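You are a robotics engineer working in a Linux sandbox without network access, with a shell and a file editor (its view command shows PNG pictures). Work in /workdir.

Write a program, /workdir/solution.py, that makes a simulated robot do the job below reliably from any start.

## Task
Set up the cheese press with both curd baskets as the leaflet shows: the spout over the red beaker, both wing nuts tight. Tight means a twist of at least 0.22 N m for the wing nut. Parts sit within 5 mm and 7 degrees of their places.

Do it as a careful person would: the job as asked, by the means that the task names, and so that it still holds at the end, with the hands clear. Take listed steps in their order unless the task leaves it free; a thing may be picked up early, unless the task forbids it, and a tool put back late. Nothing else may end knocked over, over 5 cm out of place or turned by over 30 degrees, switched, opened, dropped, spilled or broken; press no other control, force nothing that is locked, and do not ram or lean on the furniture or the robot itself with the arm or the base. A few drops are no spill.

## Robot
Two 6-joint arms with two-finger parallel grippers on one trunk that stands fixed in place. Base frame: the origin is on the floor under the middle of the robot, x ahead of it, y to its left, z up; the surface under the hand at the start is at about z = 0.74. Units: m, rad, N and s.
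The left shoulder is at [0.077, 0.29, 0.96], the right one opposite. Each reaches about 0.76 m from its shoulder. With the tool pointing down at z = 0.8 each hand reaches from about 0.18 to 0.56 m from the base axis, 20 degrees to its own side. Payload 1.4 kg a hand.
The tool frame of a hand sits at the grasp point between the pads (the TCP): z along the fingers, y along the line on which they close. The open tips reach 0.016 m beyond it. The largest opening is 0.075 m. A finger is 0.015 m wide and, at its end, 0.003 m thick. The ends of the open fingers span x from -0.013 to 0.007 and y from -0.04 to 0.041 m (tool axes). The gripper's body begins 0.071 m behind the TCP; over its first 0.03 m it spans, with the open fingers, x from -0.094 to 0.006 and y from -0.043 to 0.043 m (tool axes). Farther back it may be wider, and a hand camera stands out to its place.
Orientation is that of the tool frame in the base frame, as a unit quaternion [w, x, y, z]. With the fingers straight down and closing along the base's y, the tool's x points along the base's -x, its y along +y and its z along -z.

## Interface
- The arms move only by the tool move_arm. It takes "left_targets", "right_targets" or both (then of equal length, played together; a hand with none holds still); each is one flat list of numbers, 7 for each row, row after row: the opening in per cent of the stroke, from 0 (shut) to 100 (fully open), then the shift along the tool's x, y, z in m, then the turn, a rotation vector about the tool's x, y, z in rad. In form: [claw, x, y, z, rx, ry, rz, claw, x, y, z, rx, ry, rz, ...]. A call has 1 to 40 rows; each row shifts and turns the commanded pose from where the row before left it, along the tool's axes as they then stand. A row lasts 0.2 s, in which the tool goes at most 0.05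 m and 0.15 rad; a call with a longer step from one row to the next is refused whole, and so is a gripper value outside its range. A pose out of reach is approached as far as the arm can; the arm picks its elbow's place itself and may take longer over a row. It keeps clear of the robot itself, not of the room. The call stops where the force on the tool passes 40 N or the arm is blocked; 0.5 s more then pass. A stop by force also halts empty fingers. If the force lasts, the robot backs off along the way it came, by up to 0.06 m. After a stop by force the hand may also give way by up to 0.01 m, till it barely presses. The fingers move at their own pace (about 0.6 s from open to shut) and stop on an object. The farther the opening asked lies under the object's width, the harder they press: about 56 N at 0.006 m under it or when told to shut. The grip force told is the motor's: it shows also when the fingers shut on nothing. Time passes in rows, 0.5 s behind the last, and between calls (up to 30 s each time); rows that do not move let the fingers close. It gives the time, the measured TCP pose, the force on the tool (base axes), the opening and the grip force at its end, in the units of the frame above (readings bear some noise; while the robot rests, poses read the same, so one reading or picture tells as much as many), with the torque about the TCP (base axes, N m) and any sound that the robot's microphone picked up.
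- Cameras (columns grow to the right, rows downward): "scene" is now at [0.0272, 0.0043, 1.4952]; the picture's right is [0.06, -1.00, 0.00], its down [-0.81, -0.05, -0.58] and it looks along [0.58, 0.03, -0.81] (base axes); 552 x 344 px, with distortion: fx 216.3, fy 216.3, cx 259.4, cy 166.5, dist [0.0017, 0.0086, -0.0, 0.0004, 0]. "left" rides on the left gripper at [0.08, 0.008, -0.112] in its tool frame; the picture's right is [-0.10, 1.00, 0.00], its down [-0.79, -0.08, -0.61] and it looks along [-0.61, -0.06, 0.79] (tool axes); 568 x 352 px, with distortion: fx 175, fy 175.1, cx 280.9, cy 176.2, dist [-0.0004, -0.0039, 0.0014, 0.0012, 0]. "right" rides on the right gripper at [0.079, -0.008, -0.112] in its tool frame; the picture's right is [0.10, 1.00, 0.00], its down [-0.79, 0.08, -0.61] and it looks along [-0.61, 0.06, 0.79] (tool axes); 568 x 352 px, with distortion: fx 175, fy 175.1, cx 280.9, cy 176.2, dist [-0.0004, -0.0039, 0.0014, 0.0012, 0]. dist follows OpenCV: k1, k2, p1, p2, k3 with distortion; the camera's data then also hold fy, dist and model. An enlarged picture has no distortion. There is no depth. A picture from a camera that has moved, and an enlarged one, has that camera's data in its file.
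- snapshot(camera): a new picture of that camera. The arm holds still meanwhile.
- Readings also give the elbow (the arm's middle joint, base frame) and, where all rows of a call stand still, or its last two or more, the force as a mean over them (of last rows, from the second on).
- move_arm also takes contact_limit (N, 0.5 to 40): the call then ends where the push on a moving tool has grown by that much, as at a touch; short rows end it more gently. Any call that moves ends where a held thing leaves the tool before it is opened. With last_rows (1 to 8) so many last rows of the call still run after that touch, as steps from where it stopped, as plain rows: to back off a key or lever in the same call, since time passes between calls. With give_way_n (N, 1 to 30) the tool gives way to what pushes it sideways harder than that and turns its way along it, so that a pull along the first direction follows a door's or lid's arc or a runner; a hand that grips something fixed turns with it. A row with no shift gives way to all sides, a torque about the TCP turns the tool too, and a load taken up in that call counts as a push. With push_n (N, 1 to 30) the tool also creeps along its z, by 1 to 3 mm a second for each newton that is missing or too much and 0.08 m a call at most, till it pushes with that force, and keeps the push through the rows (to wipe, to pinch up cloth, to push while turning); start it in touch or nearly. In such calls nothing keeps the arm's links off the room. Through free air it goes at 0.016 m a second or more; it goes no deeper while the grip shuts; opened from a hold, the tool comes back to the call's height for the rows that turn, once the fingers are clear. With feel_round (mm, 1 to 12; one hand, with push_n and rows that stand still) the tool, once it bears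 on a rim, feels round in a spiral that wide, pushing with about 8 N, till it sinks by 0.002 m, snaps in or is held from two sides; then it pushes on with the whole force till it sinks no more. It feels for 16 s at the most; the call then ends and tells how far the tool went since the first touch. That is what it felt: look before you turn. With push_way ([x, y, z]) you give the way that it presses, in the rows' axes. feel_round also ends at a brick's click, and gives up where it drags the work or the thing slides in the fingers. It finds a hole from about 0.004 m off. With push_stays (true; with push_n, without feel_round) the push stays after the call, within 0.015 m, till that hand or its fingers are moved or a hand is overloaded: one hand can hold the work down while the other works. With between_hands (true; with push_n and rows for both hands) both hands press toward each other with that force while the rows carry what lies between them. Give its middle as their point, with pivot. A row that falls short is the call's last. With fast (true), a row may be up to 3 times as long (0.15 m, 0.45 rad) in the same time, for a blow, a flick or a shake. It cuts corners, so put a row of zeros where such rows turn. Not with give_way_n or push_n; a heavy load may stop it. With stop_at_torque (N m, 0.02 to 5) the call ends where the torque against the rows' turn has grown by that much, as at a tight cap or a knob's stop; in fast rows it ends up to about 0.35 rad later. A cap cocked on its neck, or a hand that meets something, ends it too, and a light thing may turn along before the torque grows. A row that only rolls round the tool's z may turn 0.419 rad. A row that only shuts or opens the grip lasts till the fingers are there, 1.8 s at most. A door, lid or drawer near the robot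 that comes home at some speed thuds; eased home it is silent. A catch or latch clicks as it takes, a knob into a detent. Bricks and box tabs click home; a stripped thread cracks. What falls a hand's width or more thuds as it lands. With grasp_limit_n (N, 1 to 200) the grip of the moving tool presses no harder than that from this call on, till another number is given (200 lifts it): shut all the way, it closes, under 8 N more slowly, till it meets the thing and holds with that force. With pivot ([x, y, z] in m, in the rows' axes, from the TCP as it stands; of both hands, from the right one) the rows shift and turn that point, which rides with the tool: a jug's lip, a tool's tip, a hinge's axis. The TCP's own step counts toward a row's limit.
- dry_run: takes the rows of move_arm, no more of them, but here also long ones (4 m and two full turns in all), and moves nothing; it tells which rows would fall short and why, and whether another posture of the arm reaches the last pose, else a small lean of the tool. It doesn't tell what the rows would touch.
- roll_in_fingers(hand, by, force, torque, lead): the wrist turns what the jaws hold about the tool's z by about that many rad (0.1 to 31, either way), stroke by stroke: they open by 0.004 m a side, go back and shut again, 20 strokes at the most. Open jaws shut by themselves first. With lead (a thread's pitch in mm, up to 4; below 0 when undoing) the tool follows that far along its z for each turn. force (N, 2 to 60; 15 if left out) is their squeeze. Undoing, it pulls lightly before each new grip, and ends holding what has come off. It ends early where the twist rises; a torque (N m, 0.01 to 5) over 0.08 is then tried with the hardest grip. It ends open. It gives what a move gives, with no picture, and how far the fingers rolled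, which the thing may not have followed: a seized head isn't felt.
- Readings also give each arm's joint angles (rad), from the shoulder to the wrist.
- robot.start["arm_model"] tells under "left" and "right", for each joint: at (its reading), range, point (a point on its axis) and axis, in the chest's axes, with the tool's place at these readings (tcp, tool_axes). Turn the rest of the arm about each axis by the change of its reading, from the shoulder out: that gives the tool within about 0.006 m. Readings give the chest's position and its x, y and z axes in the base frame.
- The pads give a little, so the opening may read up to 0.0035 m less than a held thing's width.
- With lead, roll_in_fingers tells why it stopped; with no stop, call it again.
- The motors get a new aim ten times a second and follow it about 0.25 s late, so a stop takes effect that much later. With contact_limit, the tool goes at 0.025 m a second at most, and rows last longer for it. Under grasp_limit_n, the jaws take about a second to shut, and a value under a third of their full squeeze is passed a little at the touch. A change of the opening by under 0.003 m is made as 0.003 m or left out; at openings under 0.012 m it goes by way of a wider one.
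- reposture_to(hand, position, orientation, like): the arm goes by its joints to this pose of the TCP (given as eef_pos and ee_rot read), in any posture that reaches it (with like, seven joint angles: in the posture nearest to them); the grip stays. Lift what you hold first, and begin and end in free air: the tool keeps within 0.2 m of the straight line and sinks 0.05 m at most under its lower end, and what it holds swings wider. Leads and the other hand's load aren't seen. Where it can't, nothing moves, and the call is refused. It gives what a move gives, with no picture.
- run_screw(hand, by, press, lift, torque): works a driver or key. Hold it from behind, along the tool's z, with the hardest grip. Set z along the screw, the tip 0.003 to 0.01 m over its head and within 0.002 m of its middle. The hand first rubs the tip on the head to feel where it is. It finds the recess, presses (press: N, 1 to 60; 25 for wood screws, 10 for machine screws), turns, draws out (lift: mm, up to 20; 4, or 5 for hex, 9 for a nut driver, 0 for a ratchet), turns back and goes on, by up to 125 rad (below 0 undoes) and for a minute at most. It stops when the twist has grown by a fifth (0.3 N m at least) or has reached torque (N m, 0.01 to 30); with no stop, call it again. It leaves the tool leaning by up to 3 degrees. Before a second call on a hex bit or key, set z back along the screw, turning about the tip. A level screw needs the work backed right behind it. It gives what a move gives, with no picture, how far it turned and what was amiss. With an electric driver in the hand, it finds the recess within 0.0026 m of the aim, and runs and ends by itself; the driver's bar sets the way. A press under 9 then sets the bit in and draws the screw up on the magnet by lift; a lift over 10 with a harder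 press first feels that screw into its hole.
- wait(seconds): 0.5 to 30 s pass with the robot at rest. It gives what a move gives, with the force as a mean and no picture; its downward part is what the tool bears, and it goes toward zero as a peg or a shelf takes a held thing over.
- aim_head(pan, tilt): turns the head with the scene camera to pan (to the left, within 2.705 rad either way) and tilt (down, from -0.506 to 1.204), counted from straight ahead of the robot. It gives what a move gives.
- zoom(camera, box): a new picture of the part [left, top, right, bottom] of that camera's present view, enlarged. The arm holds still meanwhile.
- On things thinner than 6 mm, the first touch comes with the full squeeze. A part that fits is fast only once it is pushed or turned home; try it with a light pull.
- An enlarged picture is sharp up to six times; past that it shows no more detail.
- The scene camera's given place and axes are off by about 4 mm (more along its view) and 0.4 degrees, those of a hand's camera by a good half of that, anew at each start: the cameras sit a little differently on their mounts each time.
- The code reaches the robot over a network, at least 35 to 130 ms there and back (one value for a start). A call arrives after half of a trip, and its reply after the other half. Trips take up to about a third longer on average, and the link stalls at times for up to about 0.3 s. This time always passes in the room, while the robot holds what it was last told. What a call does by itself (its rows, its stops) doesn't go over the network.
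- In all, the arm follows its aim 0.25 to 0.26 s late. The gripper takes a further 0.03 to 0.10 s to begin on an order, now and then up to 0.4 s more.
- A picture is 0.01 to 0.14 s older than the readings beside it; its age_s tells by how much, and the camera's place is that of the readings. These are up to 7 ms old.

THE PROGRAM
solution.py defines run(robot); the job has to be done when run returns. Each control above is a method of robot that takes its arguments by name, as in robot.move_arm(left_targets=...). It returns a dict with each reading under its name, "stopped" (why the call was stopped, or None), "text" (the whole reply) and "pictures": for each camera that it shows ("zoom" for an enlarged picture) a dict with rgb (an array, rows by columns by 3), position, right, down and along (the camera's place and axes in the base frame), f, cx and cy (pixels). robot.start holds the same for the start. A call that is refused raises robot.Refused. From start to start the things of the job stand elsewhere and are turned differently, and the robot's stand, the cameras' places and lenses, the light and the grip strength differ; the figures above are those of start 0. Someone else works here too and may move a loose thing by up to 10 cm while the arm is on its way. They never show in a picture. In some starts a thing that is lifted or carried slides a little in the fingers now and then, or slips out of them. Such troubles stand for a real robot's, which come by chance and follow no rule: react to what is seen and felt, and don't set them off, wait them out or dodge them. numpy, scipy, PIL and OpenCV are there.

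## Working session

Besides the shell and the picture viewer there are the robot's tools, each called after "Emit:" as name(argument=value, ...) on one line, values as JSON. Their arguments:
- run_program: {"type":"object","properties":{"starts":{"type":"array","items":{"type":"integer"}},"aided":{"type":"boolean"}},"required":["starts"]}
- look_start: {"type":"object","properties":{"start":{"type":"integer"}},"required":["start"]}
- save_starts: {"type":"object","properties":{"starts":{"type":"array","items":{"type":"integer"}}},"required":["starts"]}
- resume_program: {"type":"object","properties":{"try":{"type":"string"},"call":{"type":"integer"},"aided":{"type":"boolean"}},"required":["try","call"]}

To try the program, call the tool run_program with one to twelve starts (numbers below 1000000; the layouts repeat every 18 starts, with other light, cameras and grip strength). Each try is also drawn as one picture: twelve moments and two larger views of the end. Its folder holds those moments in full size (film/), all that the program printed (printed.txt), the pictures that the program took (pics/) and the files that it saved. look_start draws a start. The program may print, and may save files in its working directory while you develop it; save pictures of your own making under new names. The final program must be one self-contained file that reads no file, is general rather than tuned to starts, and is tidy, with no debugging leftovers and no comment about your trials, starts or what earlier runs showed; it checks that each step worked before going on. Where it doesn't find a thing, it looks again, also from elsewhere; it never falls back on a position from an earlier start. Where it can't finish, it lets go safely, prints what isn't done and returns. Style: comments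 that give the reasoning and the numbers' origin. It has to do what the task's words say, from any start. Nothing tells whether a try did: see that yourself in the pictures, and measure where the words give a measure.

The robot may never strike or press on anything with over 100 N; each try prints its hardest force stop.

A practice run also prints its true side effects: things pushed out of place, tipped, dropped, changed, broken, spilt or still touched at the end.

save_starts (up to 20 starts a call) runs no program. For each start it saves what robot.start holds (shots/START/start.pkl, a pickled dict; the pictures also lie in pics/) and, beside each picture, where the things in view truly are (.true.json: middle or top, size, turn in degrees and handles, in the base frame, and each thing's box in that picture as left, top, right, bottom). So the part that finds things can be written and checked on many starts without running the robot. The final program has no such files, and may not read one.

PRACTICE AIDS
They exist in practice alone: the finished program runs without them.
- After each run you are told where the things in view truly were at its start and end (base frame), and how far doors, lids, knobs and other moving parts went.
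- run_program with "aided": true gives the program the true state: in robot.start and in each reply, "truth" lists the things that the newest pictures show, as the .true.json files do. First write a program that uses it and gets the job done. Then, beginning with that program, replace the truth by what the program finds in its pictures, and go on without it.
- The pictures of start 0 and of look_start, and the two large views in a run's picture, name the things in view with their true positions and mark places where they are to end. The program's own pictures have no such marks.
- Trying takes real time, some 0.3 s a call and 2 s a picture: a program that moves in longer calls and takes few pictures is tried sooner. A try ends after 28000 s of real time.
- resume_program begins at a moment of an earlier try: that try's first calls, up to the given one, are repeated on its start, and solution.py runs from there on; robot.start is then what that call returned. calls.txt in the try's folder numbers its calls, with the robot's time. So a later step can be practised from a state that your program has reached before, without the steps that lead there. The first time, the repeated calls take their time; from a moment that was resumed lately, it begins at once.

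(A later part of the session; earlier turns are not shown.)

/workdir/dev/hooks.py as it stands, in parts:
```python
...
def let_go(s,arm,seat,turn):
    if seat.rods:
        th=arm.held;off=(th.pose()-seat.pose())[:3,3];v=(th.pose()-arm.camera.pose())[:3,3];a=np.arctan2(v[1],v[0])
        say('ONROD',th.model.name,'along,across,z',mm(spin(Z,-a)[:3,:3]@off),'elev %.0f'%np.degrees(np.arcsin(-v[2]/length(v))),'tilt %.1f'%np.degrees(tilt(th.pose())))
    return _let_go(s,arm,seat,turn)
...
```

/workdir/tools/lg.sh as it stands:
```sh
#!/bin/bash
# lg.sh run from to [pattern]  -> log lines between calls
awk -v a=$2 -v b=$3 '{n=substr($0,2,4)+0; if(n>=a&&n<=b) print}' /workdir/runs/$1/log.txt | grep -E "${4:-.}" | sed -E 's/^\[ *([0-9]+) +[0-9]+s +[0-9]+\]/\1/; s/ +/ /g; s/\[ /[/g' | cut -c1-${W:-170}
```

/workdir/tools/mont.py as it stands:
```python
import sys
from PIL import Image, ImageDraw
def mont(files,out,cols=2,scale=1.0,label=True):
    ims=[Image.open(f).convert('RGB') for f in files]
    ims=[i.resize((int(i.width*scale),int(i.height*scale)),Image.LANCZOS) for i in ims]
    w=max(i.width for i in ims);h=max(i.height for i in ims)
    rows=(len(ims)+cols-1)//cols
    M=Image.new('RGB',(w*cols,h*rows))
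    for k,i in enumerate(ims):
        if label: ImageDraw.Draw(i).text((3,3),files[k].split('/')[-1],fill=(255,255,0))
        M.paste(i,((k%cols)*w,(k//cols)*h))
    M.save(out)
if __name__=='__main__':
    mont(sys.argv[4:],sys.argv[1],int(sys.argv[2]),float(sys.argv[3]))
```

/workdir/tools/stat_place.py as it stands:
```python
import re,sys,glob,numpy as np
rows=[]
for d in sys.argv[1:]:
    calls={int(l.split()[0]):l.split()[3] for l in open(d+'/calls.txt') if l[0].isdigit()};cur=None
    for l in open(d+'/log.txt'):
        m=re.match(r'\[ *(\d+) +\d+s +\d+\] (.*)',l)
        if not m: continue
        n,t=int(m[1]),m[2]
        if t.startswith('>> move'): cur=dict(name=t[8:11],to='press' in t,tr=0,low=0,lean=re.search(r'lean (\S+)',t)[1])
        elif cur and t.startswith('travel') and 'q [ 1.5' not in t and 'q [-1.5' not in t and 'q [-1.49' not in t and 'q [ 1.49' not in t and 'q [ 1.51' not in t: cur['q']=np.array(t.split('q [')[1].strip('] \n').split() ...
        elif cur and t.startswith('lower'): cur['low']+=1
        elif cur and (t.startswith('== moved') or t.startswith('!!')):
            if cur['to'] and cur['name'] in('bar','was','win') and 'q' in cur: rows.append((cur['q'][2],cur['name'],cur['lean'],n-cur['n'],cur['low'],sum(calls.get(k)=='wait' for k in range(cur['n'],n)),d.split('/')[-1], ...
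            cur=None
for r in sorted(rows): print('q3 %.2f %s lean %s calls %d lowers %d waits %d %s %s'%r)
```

```bash
cd /workdir; for s in 0 3 4 6 10 11 13 14 17; do echo -n "$s: "; tail -1 runs/035_start$s/log.txt | cut -c1-100; done; grep -h ONROD runs/035_start*/log.txt | sed -E 's/^\[[^]]*\] ONROD //; s/along,across,z//; s/ +/ /g' | sort -k1,1 -s | cut -c1-70 | paste - - ; python tools/stat_place.py runs/035_start{0,3,4,11,13,14,17} | awk '{print $3,$2,$5,"calls",$7,"low",$9,"w",$11,substr($12,5),$13}' | sort | paste - -
```

```text
0: [ 844   907s 1326] END cpu 89 MB 557
3: [ 867   966s 1340] END cpu 86 MB 359
4: [ 643   636s  813] >> survey 
6: [1242  1318s 1827] END cpu 214 MB 871
10: [1568  1638s 2380] END cpu 162 MB 621
11: [ 889   981s 1427] END cpu 91 MB 417
13: [1213  1379s 1831] END cpu 138 MB 464
14: [1081  1259s 1631] END cpu 142 MB 460
17: [ 966  1071s 1546] END cpu 101 MB 467
bar [ 1.1 -0.2 1.1] elev 14 tilt 0.7	bar [ 1.7 -0.3 0.5] elev 8 tilt 0.7
bar [ 1. -0.4 -0.6] elev 27 tilt 0.1	bar [-0.9 -0.7 -0.5] elev 48 tilt 0.5
bar [ 0.8 -0.5 -0.2] elev 14 tilt 0.8	bar [-0.1 0.4 -0.4] elev 20 tilt 0.2
bar [ 0.2 0.4 -0.5] elev 26 tilt 0.7	washer [-0.1 0.4 5.8] elev 30 tilt 1.4
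washer [-0.5 0.4 8.3] elev 29 tilt 1.2	washer [ 0.2 -1.1 6.2] elev -2 tilt 3.4
washer [-0.3 -0.2 6.1] elev 24 tilt 0.8	washer [-1.4 -0.6 3.7] elev 24 tilt 0.9
washer [1.1 0.2 6.3] elev -3 tilt 12.6	washer [0.4 0.4 7.1] elev 37 tilt 0.7
washer [0.2 0.6 7.2] elev 37 tilt 0.6	washer [-0.2 0.3 6. ] elev 30 tilt 1.1
washer [-0.7 0.3 7. ] elev 28 tilt 1.9	washer [-0.5 0.3 6.5] elev 19 tilt 0.7
washer [0.1 0.6 6.6] elev 19 tilt 0.5	washer [-0.9 0. 7. ] elev 29 tilt 0.9
wing nut [-0.3 0.2 1.3] elev 69 tilt 0.8	wing nut [-0.2 0.2 0.1] elev -42 tilt 1.1
wing nut [-0.1 -0. 0.6] elev 73 tilt 0.6	wing nut [ 0.7 0.3 -0.2] elev 7 tilt 0.4
wing nut [-1.9 0. 0.3] elev 5 tilt 0.7	wing nut [-0.2 -0.1 1.1] elev 70 tilt 0.1
wing nut [-0. -0.1 1.4] elev 83 tilt 0.2	wing nut [-0.2 -0.1 2.5] elev 77 tilt 0.2
bar -0.28 10>10 calls 42 low 2 w 0 start14 	bar -0.38 30>30 calls 46 low 2 w 0 start13 
bar -0.61 45>45 calls 44 low 2 w 0 start3 	bar -0.71 50>50 calls 44 low 2 w 1 start0 
bar -0.74 35>35 calls 45 low 2 w 2 start4 	bar -0.75 45>45 calls 51 low 2 w 0 start17 
bar -0.78 50>50 calls 49 low 2 w 2 start11 	was -0.14 30>30 calls 37 low 2 w 1 start4 
was -0.21 20>20 calls 36 low 2 w 3 start14 	was -0.49 40>39 calls 17 low 1 w 3 start4 FAIL
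was -0.50 30>29 calls 30 low 2 w 0 start0 	was -0.54 50>60 calls 40 low 2 w 0 start13 
was -0.59 35>35 calls 30 low 2 w 0 start11 	was -0.61 30>30 calls 30 low 2 w 0 start17 
was -0.63 35>35 calls 82 low 4 w 5 start13 	was -0.66 40>40 calls 67 low 4 w 1 start3 
was -0.68 50>60 calls 41 low 2 w 1 start11 	was 0.08 20>20 calls 27 low 2 w 0 start14 
was 0.16 40>39 calls 40 low 2 w 1 start3 	was 0.26 30>29 calls 32 low 2 w 4 start17 
was 0.32 30>29 calls 34 low 2 w 2 start0 	win -0.11 14>76 calls 41 low 2 w 1 start0 
win -0.11 49>-40 calls 32 low 2 w 2 start3 	win -0.21 35>-55 calls 39 low 2 w 2 start0 
win -0.38 50>50 calls 12 low 1 w 0 start13 FAIL	win -0.65 -29>60 calls 70 low 4 w 1 start17 
win -0.66 -30>60 calls 28 low 1 w 0 start13 FAIL	win -0.67 -21>70 calls 5 low 0 w 1 start11 FAIL
win -0.81 40>-50 calls 55 low 3 w 4 start3 	win -1.33 -30>60 calls 0 low 0 w 0 start17 FAIL
win 0.05 40>-50 calls 32 low 2 w 1 start11 	win 0.17 35>-54 calls 33 low 2 w 1 start17 
win 0.28 -35>55 calls 32 low 2 w 1 start11 	win 0.49 39>-50 calls 22 low 1 w 0 start14 FAIL
```

```bash
cd /workdir && for s in 13 14; do echo "== $s"; n=$(grep -m1 'left the tool' runs/035_start$s/log.txt | cut -c2-5); W=150 tools/lg.sh 035_start$s $((n-48)) $((n+1)) 'nut|lower|grip|STOP|SOUND' | grep -v 'not in view' | tail -17; done; echo == 17; n=$(grep -m1 'cannot reach' runs/035_start17/log.txt | cut -c2-5); W=190 tools/lg.sh 035_start17 $((n-8)) $((n+30)) '>>|!!|travel|STOP|lower|grip|settle'| head -22
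```

```text
== 13
791 fit scene wing nut n=65 sc=0.80 d=[1. -0.9 0.1] [-0.1 -0.2 -0.1] chi=1.6 sig=[0.8 0.4 0.8]
791 == moved wing nut off seat [-2. 0.1 -0.6] [-0.2 -0.5 16.6] | est-true [-1.4 6.7 0.5] true [0.404, -0.137, 0.748] tilt 90 yaw -133.0
791 >> move wing nut [0.411 -0.138 0.748] right pinch 0 cost 2.4 lean -30>60 to press [0.593 0.099 0.951]
794 fit right wing nut n=196 sc=0.74 d=[-0.3 1.3 0.1] [0.4 0. 0. ] chi=1.5 sig=[1.1 1. 0.9]
798 fit right wing nut n=210 sc=0.73 d=[0.1 0.2 0.1] [0.2 -0. -0. ] chi=0.6 sig=[0.4 0.5 0.3]
807 lower right above 2.6 miss [-0.2 0.8 -2.6] F [-2.4, -3.1, 4.3]
808 grip right 0.0 -> 42.2 34.6N
810 fit right wing nut n=223 sc=0.85 d=[0.2 -0.1 -0.2] [2.5 -1. -0.4] chi=0.9 sig=[1.6 1.7 1.5]
816 fit right wing nut n=215 sc=0.79 d=[-0.4 -0.3 -0.1] [0.2 0. 1.1] chi=1.4 sig=[0.3 0.5 0.3]
823 fit right wing nut n=222 sc=0.83 d=[0.1 0. -0.1] [0.2 -0.2 0.9] chi=1.2 sig=[0.3 0.5 0.3]
838 lower right above -0.1 miss [0.3 1.1 0.1] F [-10.1, -7.4, -3.1]
839 STOPPED stopped in row 1 (right hand): the held thing left the tool; the commanded pose is now the measured one
839 !! TROUBLE the right arm was stopped in row 1 (right hand): the held thing left the tool; the commanded pose is now the measured one @ send:222 < 
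839 >> lose wing nut
840 grip right 58.0 -> 57.7 0.1N
== 14
641 fit scene wing nut n=90 sc=0.76 d=[-0. -1. -0.1] [-0.1 -0. -0.1] chi=1.1 sig=[1. 0.5 0.9]
641 == moved wing nut off seat [2.5 -0.5 -0.9] [-0.5 0.2 -16. ] | est-true [-0.8 3.6 -0. ] true [0.448, -0.09, 0.748] tilt 90 yaw -120.0
641 >> move wing nut [0.457 -0.092 0.748] left pinch 0 cost 2.2 lean 39>-50 to press [0.404 0.289 0.951]
646 fit left wing nut n=301 sc=0.79 d=[-0.7 -0.3 1.7] [-0.2 -0.6 0. ] chi=2.8 sig=[1. 1.2 1.1]
649 fit left wing nut n=300 sc=0.80 d=[0.7 1.7 -0.5] [0. -0.2 0.2] chi=4.8 sig=[0.4 0.4 0.4]
659 lower left above 1.0 miss [-0.2 -0.1 -1. ] F [-1.9, 2.0, 6.1]
660 grip left 0.0 -> 41.6 30.9N
662 fit left wing nut n=270 sc=0.81 d=[-0.8 -1.8 -0.1] [0.2 -0.1 1.1] chi=1.5 sig=[1.6 1.7 1.5]
670 fit left wing nut n=269 sc=0.84 d=[-0.1 0.1 0.6] [-0.3 -0.2 -0.1] chi=1.4 sig=[0.3 0.3 0.5]
671 fit scene wing nut n=90 sc=0.82 d=[0.2 -0.6 -0.6] [0.2 0. -0. ] chi=2.1 sig=[0.3 0.4 0.5]
675 fit left wing nut n=268 sc=0.84 d=[-0.1 0.1 0.5] [-0.1 0.2 -0.1] chi=1.4 sig=[0.3 0.3 0.4]
676 fit scene wing nut n=88 sc=0.82 d=[-0.3 0.3 -0.1] [-0. -0.1 0.1] chi=2.2 sig=[0.3 0.2 0.4]
684 lower left above -1.2 miss [1. -0. 1.2] F [-1.0, -0.7, -1.0]
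686 STOPPED stopped in row 1 (left hand): the held thing left the tool; the commanded pose is now the measured one
686 !! TROUBLE the left arm was stopped in row 1 (left hand): the held thing left the tool; the commanded pose is now the measured one @ send:222 < se
686 >> lose wing nut
687 grip left 58.0 -> 57.7 0.1N
== 17
646 lower right above 1.8 miss [0. -0.2 -1.8] F [-0.2, -1.6, 6.1]
647 grip right 0.0 -> 43.0 31.0N
650 travel right to [0.384 0.221 0.999] q [1. 1.08 -1.33 -0.52 0. -0.07]
650 !! TROUBLE the right arm cannot reach that far @ sweep:244 < glide:252 < settle:271 < set_down:260 < move:202
650 >> recover 
650 >> clear_hands 
651 >> put_away right
652 travel right to [0.34 -0.094 0.792] q [1.02 0.91 0.07 -0.59 -0.69 0.93]
653 settle right miss [-1.8 -0.2 -2.6] 0.28
659 lower right above 15.4 miss [0.2 0.1 -15.4] F [-0.7, -1.5, 5.3]
661 grip right 58.0 -> 58.0 0.1N
664 travel right to [0.075 -0.616 1.07 ] q [-1.5 0. -0.1 -0.29 -0.01 -0. ]
666 >> lose wing nut
667 >> survey 
677 >> screw wing nut False
677 >> fill wing nut
677 >> move wing nut [0.348 -0.119 0.748] right pinch 0 cost 3.2 lean -29>60 to press [0.399 0.251 0.951]
678 travel right to [0.339 -0.102 0.802] q [0.93 0.69 0.24 -0.73 -0.47 1.1 ]
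680 settle right miss [-0.4 -0.1 -0.5] 0.38
```

```bash
cd /workdir && W=170 tools/lg.sh 035_start17 625 650 'nut|travel' | grep -v 'not in view'; n=$(grep -m1 'passed its limit' runs/035_start17/log.txt | cut -c2-5); W=170 tools/lg.sh 035_start17 $((n-22)) $((n+2)) | grep -v 'not in view' | tail -14; rm -f view/*; ls runs/035_start17/fits | awk '$1>="0630" && $1<="0655"' | tr '\n' ' '
```

```text
630 >> screw wing nut False
630 >> fill wing nut
630 >> move wing nut [0.326 -0.211 0.748] right pinch 0 cost 2.3 lean -30>60 to press [0.399 0.251 0.951]
631 travel right to [0.332 -0.229 0.801] q [-0.15 0.56 0.53 -0.85 0.47 -1.19]
633 fit right wing nut n=217 sc=0.77 d=[-2.8 -0.1 0.1] [-0.3 0.6 -0.1] chi=2.4 sig=[1.2 1. 1.1]
636 fit right wing nut n=221 sc=0.77 d=[-0.3 -0.2 -0.2] [-0.3 0.1 -0. ] chi=1.3 sig=[0.4 0.5 0.3]
649 fit right wing nut n=234 sc=0.80 d=[-0.8 0.6 -12.7] [-12.8 -4. -0.2] chi=7.8 sig=[1.7 1.7 1.6]
650 travel right to [0.384 0.221 0.999] q [1. 1.08 -1.33 -0.52 0. -0.07]
799 travel left to [0.091 0.608 1.066] q [1.49 0.02 -0.12 -0.3 0. 0.01]
800 travel right to [0.202 -0.226 0.802] q [0.14 0.22 0.9 -0.89 0.15 -0.73]
801 settle right miss [-1.4 0.9 -2.3] 0.42
802 fit right wing nut n=202 sc=0.77 d=[-1.4 1.2 0.9] [-0.1 -0.7 0.3] chi=2.8 sig=[1. 0.7 0.9]
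804 settle right miss [-0.8 -0.5 -2. ] 0.21
805 fit right wing nut n=101 sc=0.63 d=[-0.1 0.2 0.2] [-0. 0.2 0. ] chi=0.9 sig=[0.4 0.4 0.4]
805 JOLT right wing nut n=101 sc=0.74 d=[0.1 0.2 0.3] [2.1 4.3 -1.1] chi=0.7 sig=[4.1 0.6 4. ]
806 settle right miss [0.1 -0.6 -1.9] 0.39
814 lower right above 1.3 miss [-1.8 -0.4 -1.3] F [3.1, -0.1, 11.2]
815 STOPPED stopped in row 1 (right hand): the force on the tool passed its limit at 40 N (the readings are from after the stop); the commanded pose is now the measured o
815 !! TROUBLE the right arm was stopped in row 1 (right hand): the force on the tool passed its limit at 40 N (the readings are from after the stop); the commanded pose 
815 >> recover 
815 >> clear_hands 
816 grip right 42.0 -> 41.8 0.0N
0630.jpg 0633.jpg 0636.jpg 0649.jpg 0651.jpg 
```

```bash
cd /workdir && python tools/mont.py view/e.png 2 0.9 runs/035_start17/fits/{0636,0649,0802,0805}.jpg;  W=170 tools/lg.sh 035_start17 795 800 '>>'; grep -A3 -E '^(813|814|815) ' runs/035_start17/calls.txt | head -4
```

```text
798 >> screw wing nut True
798 >> fill wing nut
798 >> move wing nut [0.184 -0.233 0.748] right pinch 1 cost 2.4 lean -15>-15 to chassis [0.32 -0.083 0.748]
813 860.2 s move_arm
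814 861.1 s move_arm
815 863.6 s move_arm
816 865.1 s move_arm
```

View /workdir/view/e.png

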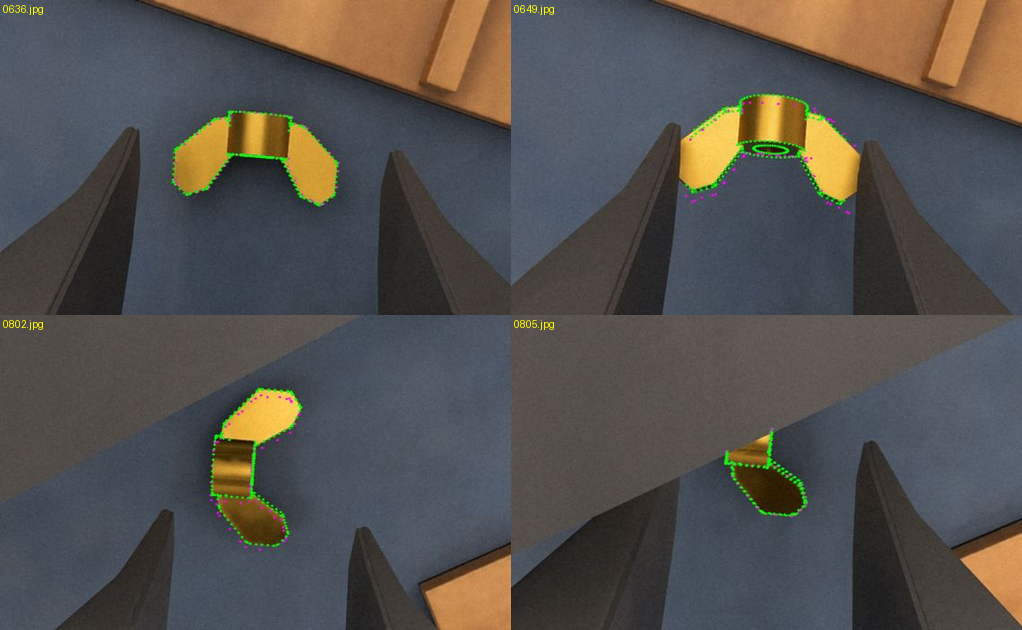

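```bash
cd /workdir && for s in 6 10; do echo == $s; W=175 tools/lg.sh 035_start$s 0 420 'find|peek|!!' | sed -E 's/ true \[.*//' | head -24; done; echo == 4; W=165 tools/lg.sh 035_start4 600 700 | grep -v 'not in view' | tail -22; dmesg 2>/dev/null | tail -3
```

```text
== 6
19 find scene press [0.527 0.06 0.74 ] tilt 0 | est-true [0.6 -0.6 2.4]
23 find scene leaflet [0.876 0.149 0.739] tilt 1 
27 find scene basket [0.341 0.27 0.74 ] tilt 0 | est-true [0.7 -0.1 -0. ]
30 find scene basket [0.5 0.255 0.74 ] tilt 0 | est-true [0.3 -0.1 0. ]
34 find scene tray [0.373 -0.141 0.74 ] tilt 0 | est-true [0.3 0.1 -0.1]
35 find scene drip plate [0.56 -0.153 0.74 ] tilt 0 | est-true [0.4 -0.3 0.5]
36 find scene bar MISSING [[0.451, -0.26, 0.74]]
82 find scene bar MISSING [[0.451, -0.26, 0.74]]
82 >> peek bar
87 find left bar MISSING []
93 find right bar MISSING []
114 find right bar MISSING [[0.451, -0.27, 0.74]]
123 find left bar [0.452 -0.271 0.74 ] tilt 0 | est-true [57.8 76.5 0. ]
127 find left follower MISSING [[0.375, -0.63, 0.74], [0.463, -0.63, 0.74], [0.417, -0.655, 0.74], [0.295, -0.828, 0.74]]
139 find scene follower [0.429 0.507 0.74 ] tilt 0 | est-true [0.2 -0.8 0. ]
140 find scene follower [0.578 0.402 0.74 ] tilt 0 | est-true [-0.6 -0.3 0. ]
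140 find scene parts board MISSING []
140 >> peek parts board
147 find left parts board MISSING []
154 find left parts board MISSING []
162 find right parts board MISSING []
168 find right parts board MISSING [[-0.825, -1.049, 0.74]]
174 find left parts board MISSING []
182 find left parts board MISSING [[0.469, -0.207, 0.74]]
== 10
19 find scene press [0.355 0.068 0.74 ] tilt 0 | est-true [0.3 -4.3 2.6]
23 find scene leaflet [0.785 0.169 0.74 ] tilt 0 
27 find scene basket [0.471 0.307 0.74 ] tilt 0 | est-true [0.3 -3.4 0.1]
30 find scene basket [0.253 0.277 0.74 ] tilt 0 | est-true [0.1 -4.1 0. ]
32 find scene tray [0.539 -0.052 0.74 ] tilt 0 | est-true [300.6 85.7 0.3]
33 find scene drip plate [0.236 -0.139 0.74 ] tilt 0 | est-true [-299.7 -92.4 0.3]
35 find scene bar [0.404 -0.444 0.74 ] tilt 0 | est-true [-0.4 -5.1 -0. ]
38 find scene follower [0.288 0.454 0.74 ] tilt 0 | est-true [0.2 -3.4 0. ]
40 find scene follower [0.525 0.46 0.74 ] tilt 0 | est-true [-0.6 -4.3 0. ]
41 find scene parts board [0.426 -0.172 0.74 ] tilt 0 
42 find scene beaker [0.506 0.127 0.74 ] tilt 0 | est-true [-0.3 -4.5 0. ]
44 find scene washer [0.451 -0.169 0.756] tilt 0 | est-true [-0.7 -4.5 0. ]
45 find scene washer [0.498 -0.164 0.756] tilt 0 | est-true [-0. -4.3 0. ]
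46 find scene wing nut [0.427 -0.308 0.748] tilt 91 | est-true [-0.8 -5.4 0.3]
47 find scene wing nut MISSING [[0.187, 0.124, 0.74]]
97 find scene wing nut MISSING [[0.187, 0.124, 0.74]]
97 >> peek wing nut
103 find left wing nut [0.169 0.111 0.748] tilt 90 | est-true [-1. -6.1 0.4]
321 !! TROUBLE the tray does not go into its place @ set_down:279 < move:202
360 find scene tray MISSING [[0.547, -0.007, 0.74]]
360 >> peek tray
369 find left tray MISSING [[0.137, 0.544, 0.74], [0.603, 0.681, 0.74], [0.333, 0.678, 0.74], [0.133, 0.675, 0.74]]
377 find left tray MISSING [[0.138, 0.521, 0.74], [0.134, 0.671, 0.74], [0.248, 0.68, 0.74]]
387 find right tray MISSING [[0.135, -0.599, 0.74], [0.247, -0.598, 0.74]]
== 4
618 == moved washer off seat [-0.1 -0.1 -0. ] [0.2 0.1 130. ] | est-true [0.6 4.5 -1.5] true [0.496, 0.236, 0.945] tilt 0 yaw -37.0
618 >> fill washer
618 CHECKPOINT cp0618 call 618
618 >> move washer [0.465 -0.164 0.756] left pinch 0 cost 2.6 lean 40>39 to press [0.513 0.065 0.943]
619 travel left to [0.463 -0.156 0.812] q [-0.86 1.02 -0.49 -1.26 -0.01 0.01]
621 settle left miss [-0.1 -1.1 1.9] 0.31
627 fit left washer n=112 sc=0.94 d=[-1.5 -1.8 1.5] [-0.4 0.1 -0.2] chi=2.4 sig=[1.1 1. 1.2]
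628 settle left miss [-1.7 -0.3 -2.4] 0.21
629 fit left washer n=118 sc=0.96 d=[-0.2 0.3 -0. ] [-0.1 0. 0. ] chi=0.8 sig=[0.4 0.5 0.5]
634 settle left miss [-0. -0.3 0.6] 0.17
636 lower left above 18.2 miss [-1. 0.9 -18.2] F [-1.7, 3.0, 1.4]
636 !! TROUBLE the fingers met something on their way round the washer @ pick_up:221 < move:201
636 >> recover 
636 >> clear_hands 
637 grip left 36.0 -> 35.7 0.0N
639 travel left to [0.088 0.611 1.067] q [1.49 0.02 -0.12 -0.3 0. 0. ]
640 fit scene press n=288 sc=0.76 d=[0.7 -0.6 0.1] [-0.1 -0.2 -0.2] chi=1.7 sig=[0.9 1.1 0.4]
641 fit scene parts board n=296 sc=0.86 d=[-0.6 0.1 -0.1] [0.2 0.1 0. ] chi=4.7 sig=[0.2 0.3 0.5]
641 >> lose washer
642 fit scene wing nut n=90 sc=0.71 d=[-0. -0. -0.] [0.1 -0. 0. ] chi=0.2 sig=[0.2 0.6 0.1]
643 fit scene wing nut n=76 sc=0.78 d=[0. -0. -0.] [-0. -0.1 -0. ] chi=0.2 sig=[0.1 0.5 0.2]
643 >> survey 
```

```bash
cd /workdir && wc -l src/*.py && ls tools dev
```

```text
    34 src/s0_head.py
    88 src/s1_geometry.py
   193 src/s2_shapes.py
   113 src/s3_belief.py
   304 src/s4_arm.py
   213 src/s5_vision.py
   230 src/s6_world.py
   183 src/s6x_search.py
   162 src/s7_grasps.py
   104 src/s8_swing.py
   547 src/s9_job.py
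  2171 total
dev:
__pycache__
core0.py
data.py
geo2.py
geo_parts.py
geo_press.py
hooks.py
kin0.py
lib.py
plan_test.py
press_fit.pkl
t.py
t10.py
t11.py
t12.py
t13.py
t14.py
t15.py
t16.py
t17.py
t18.py
t19.py
t2.py
t20.py
t21.py
t22.py
t23.py
t24.py
t25.py
t26.py
t3.py
t4.py
t5.py
t6.py
t7.py
t8.py
t9.py
truth.py
vis0.py

tools:
both.sh
lg.sh
mont.py
stat_place.py
stub_fast.py
stub_full.py
sub.py
```

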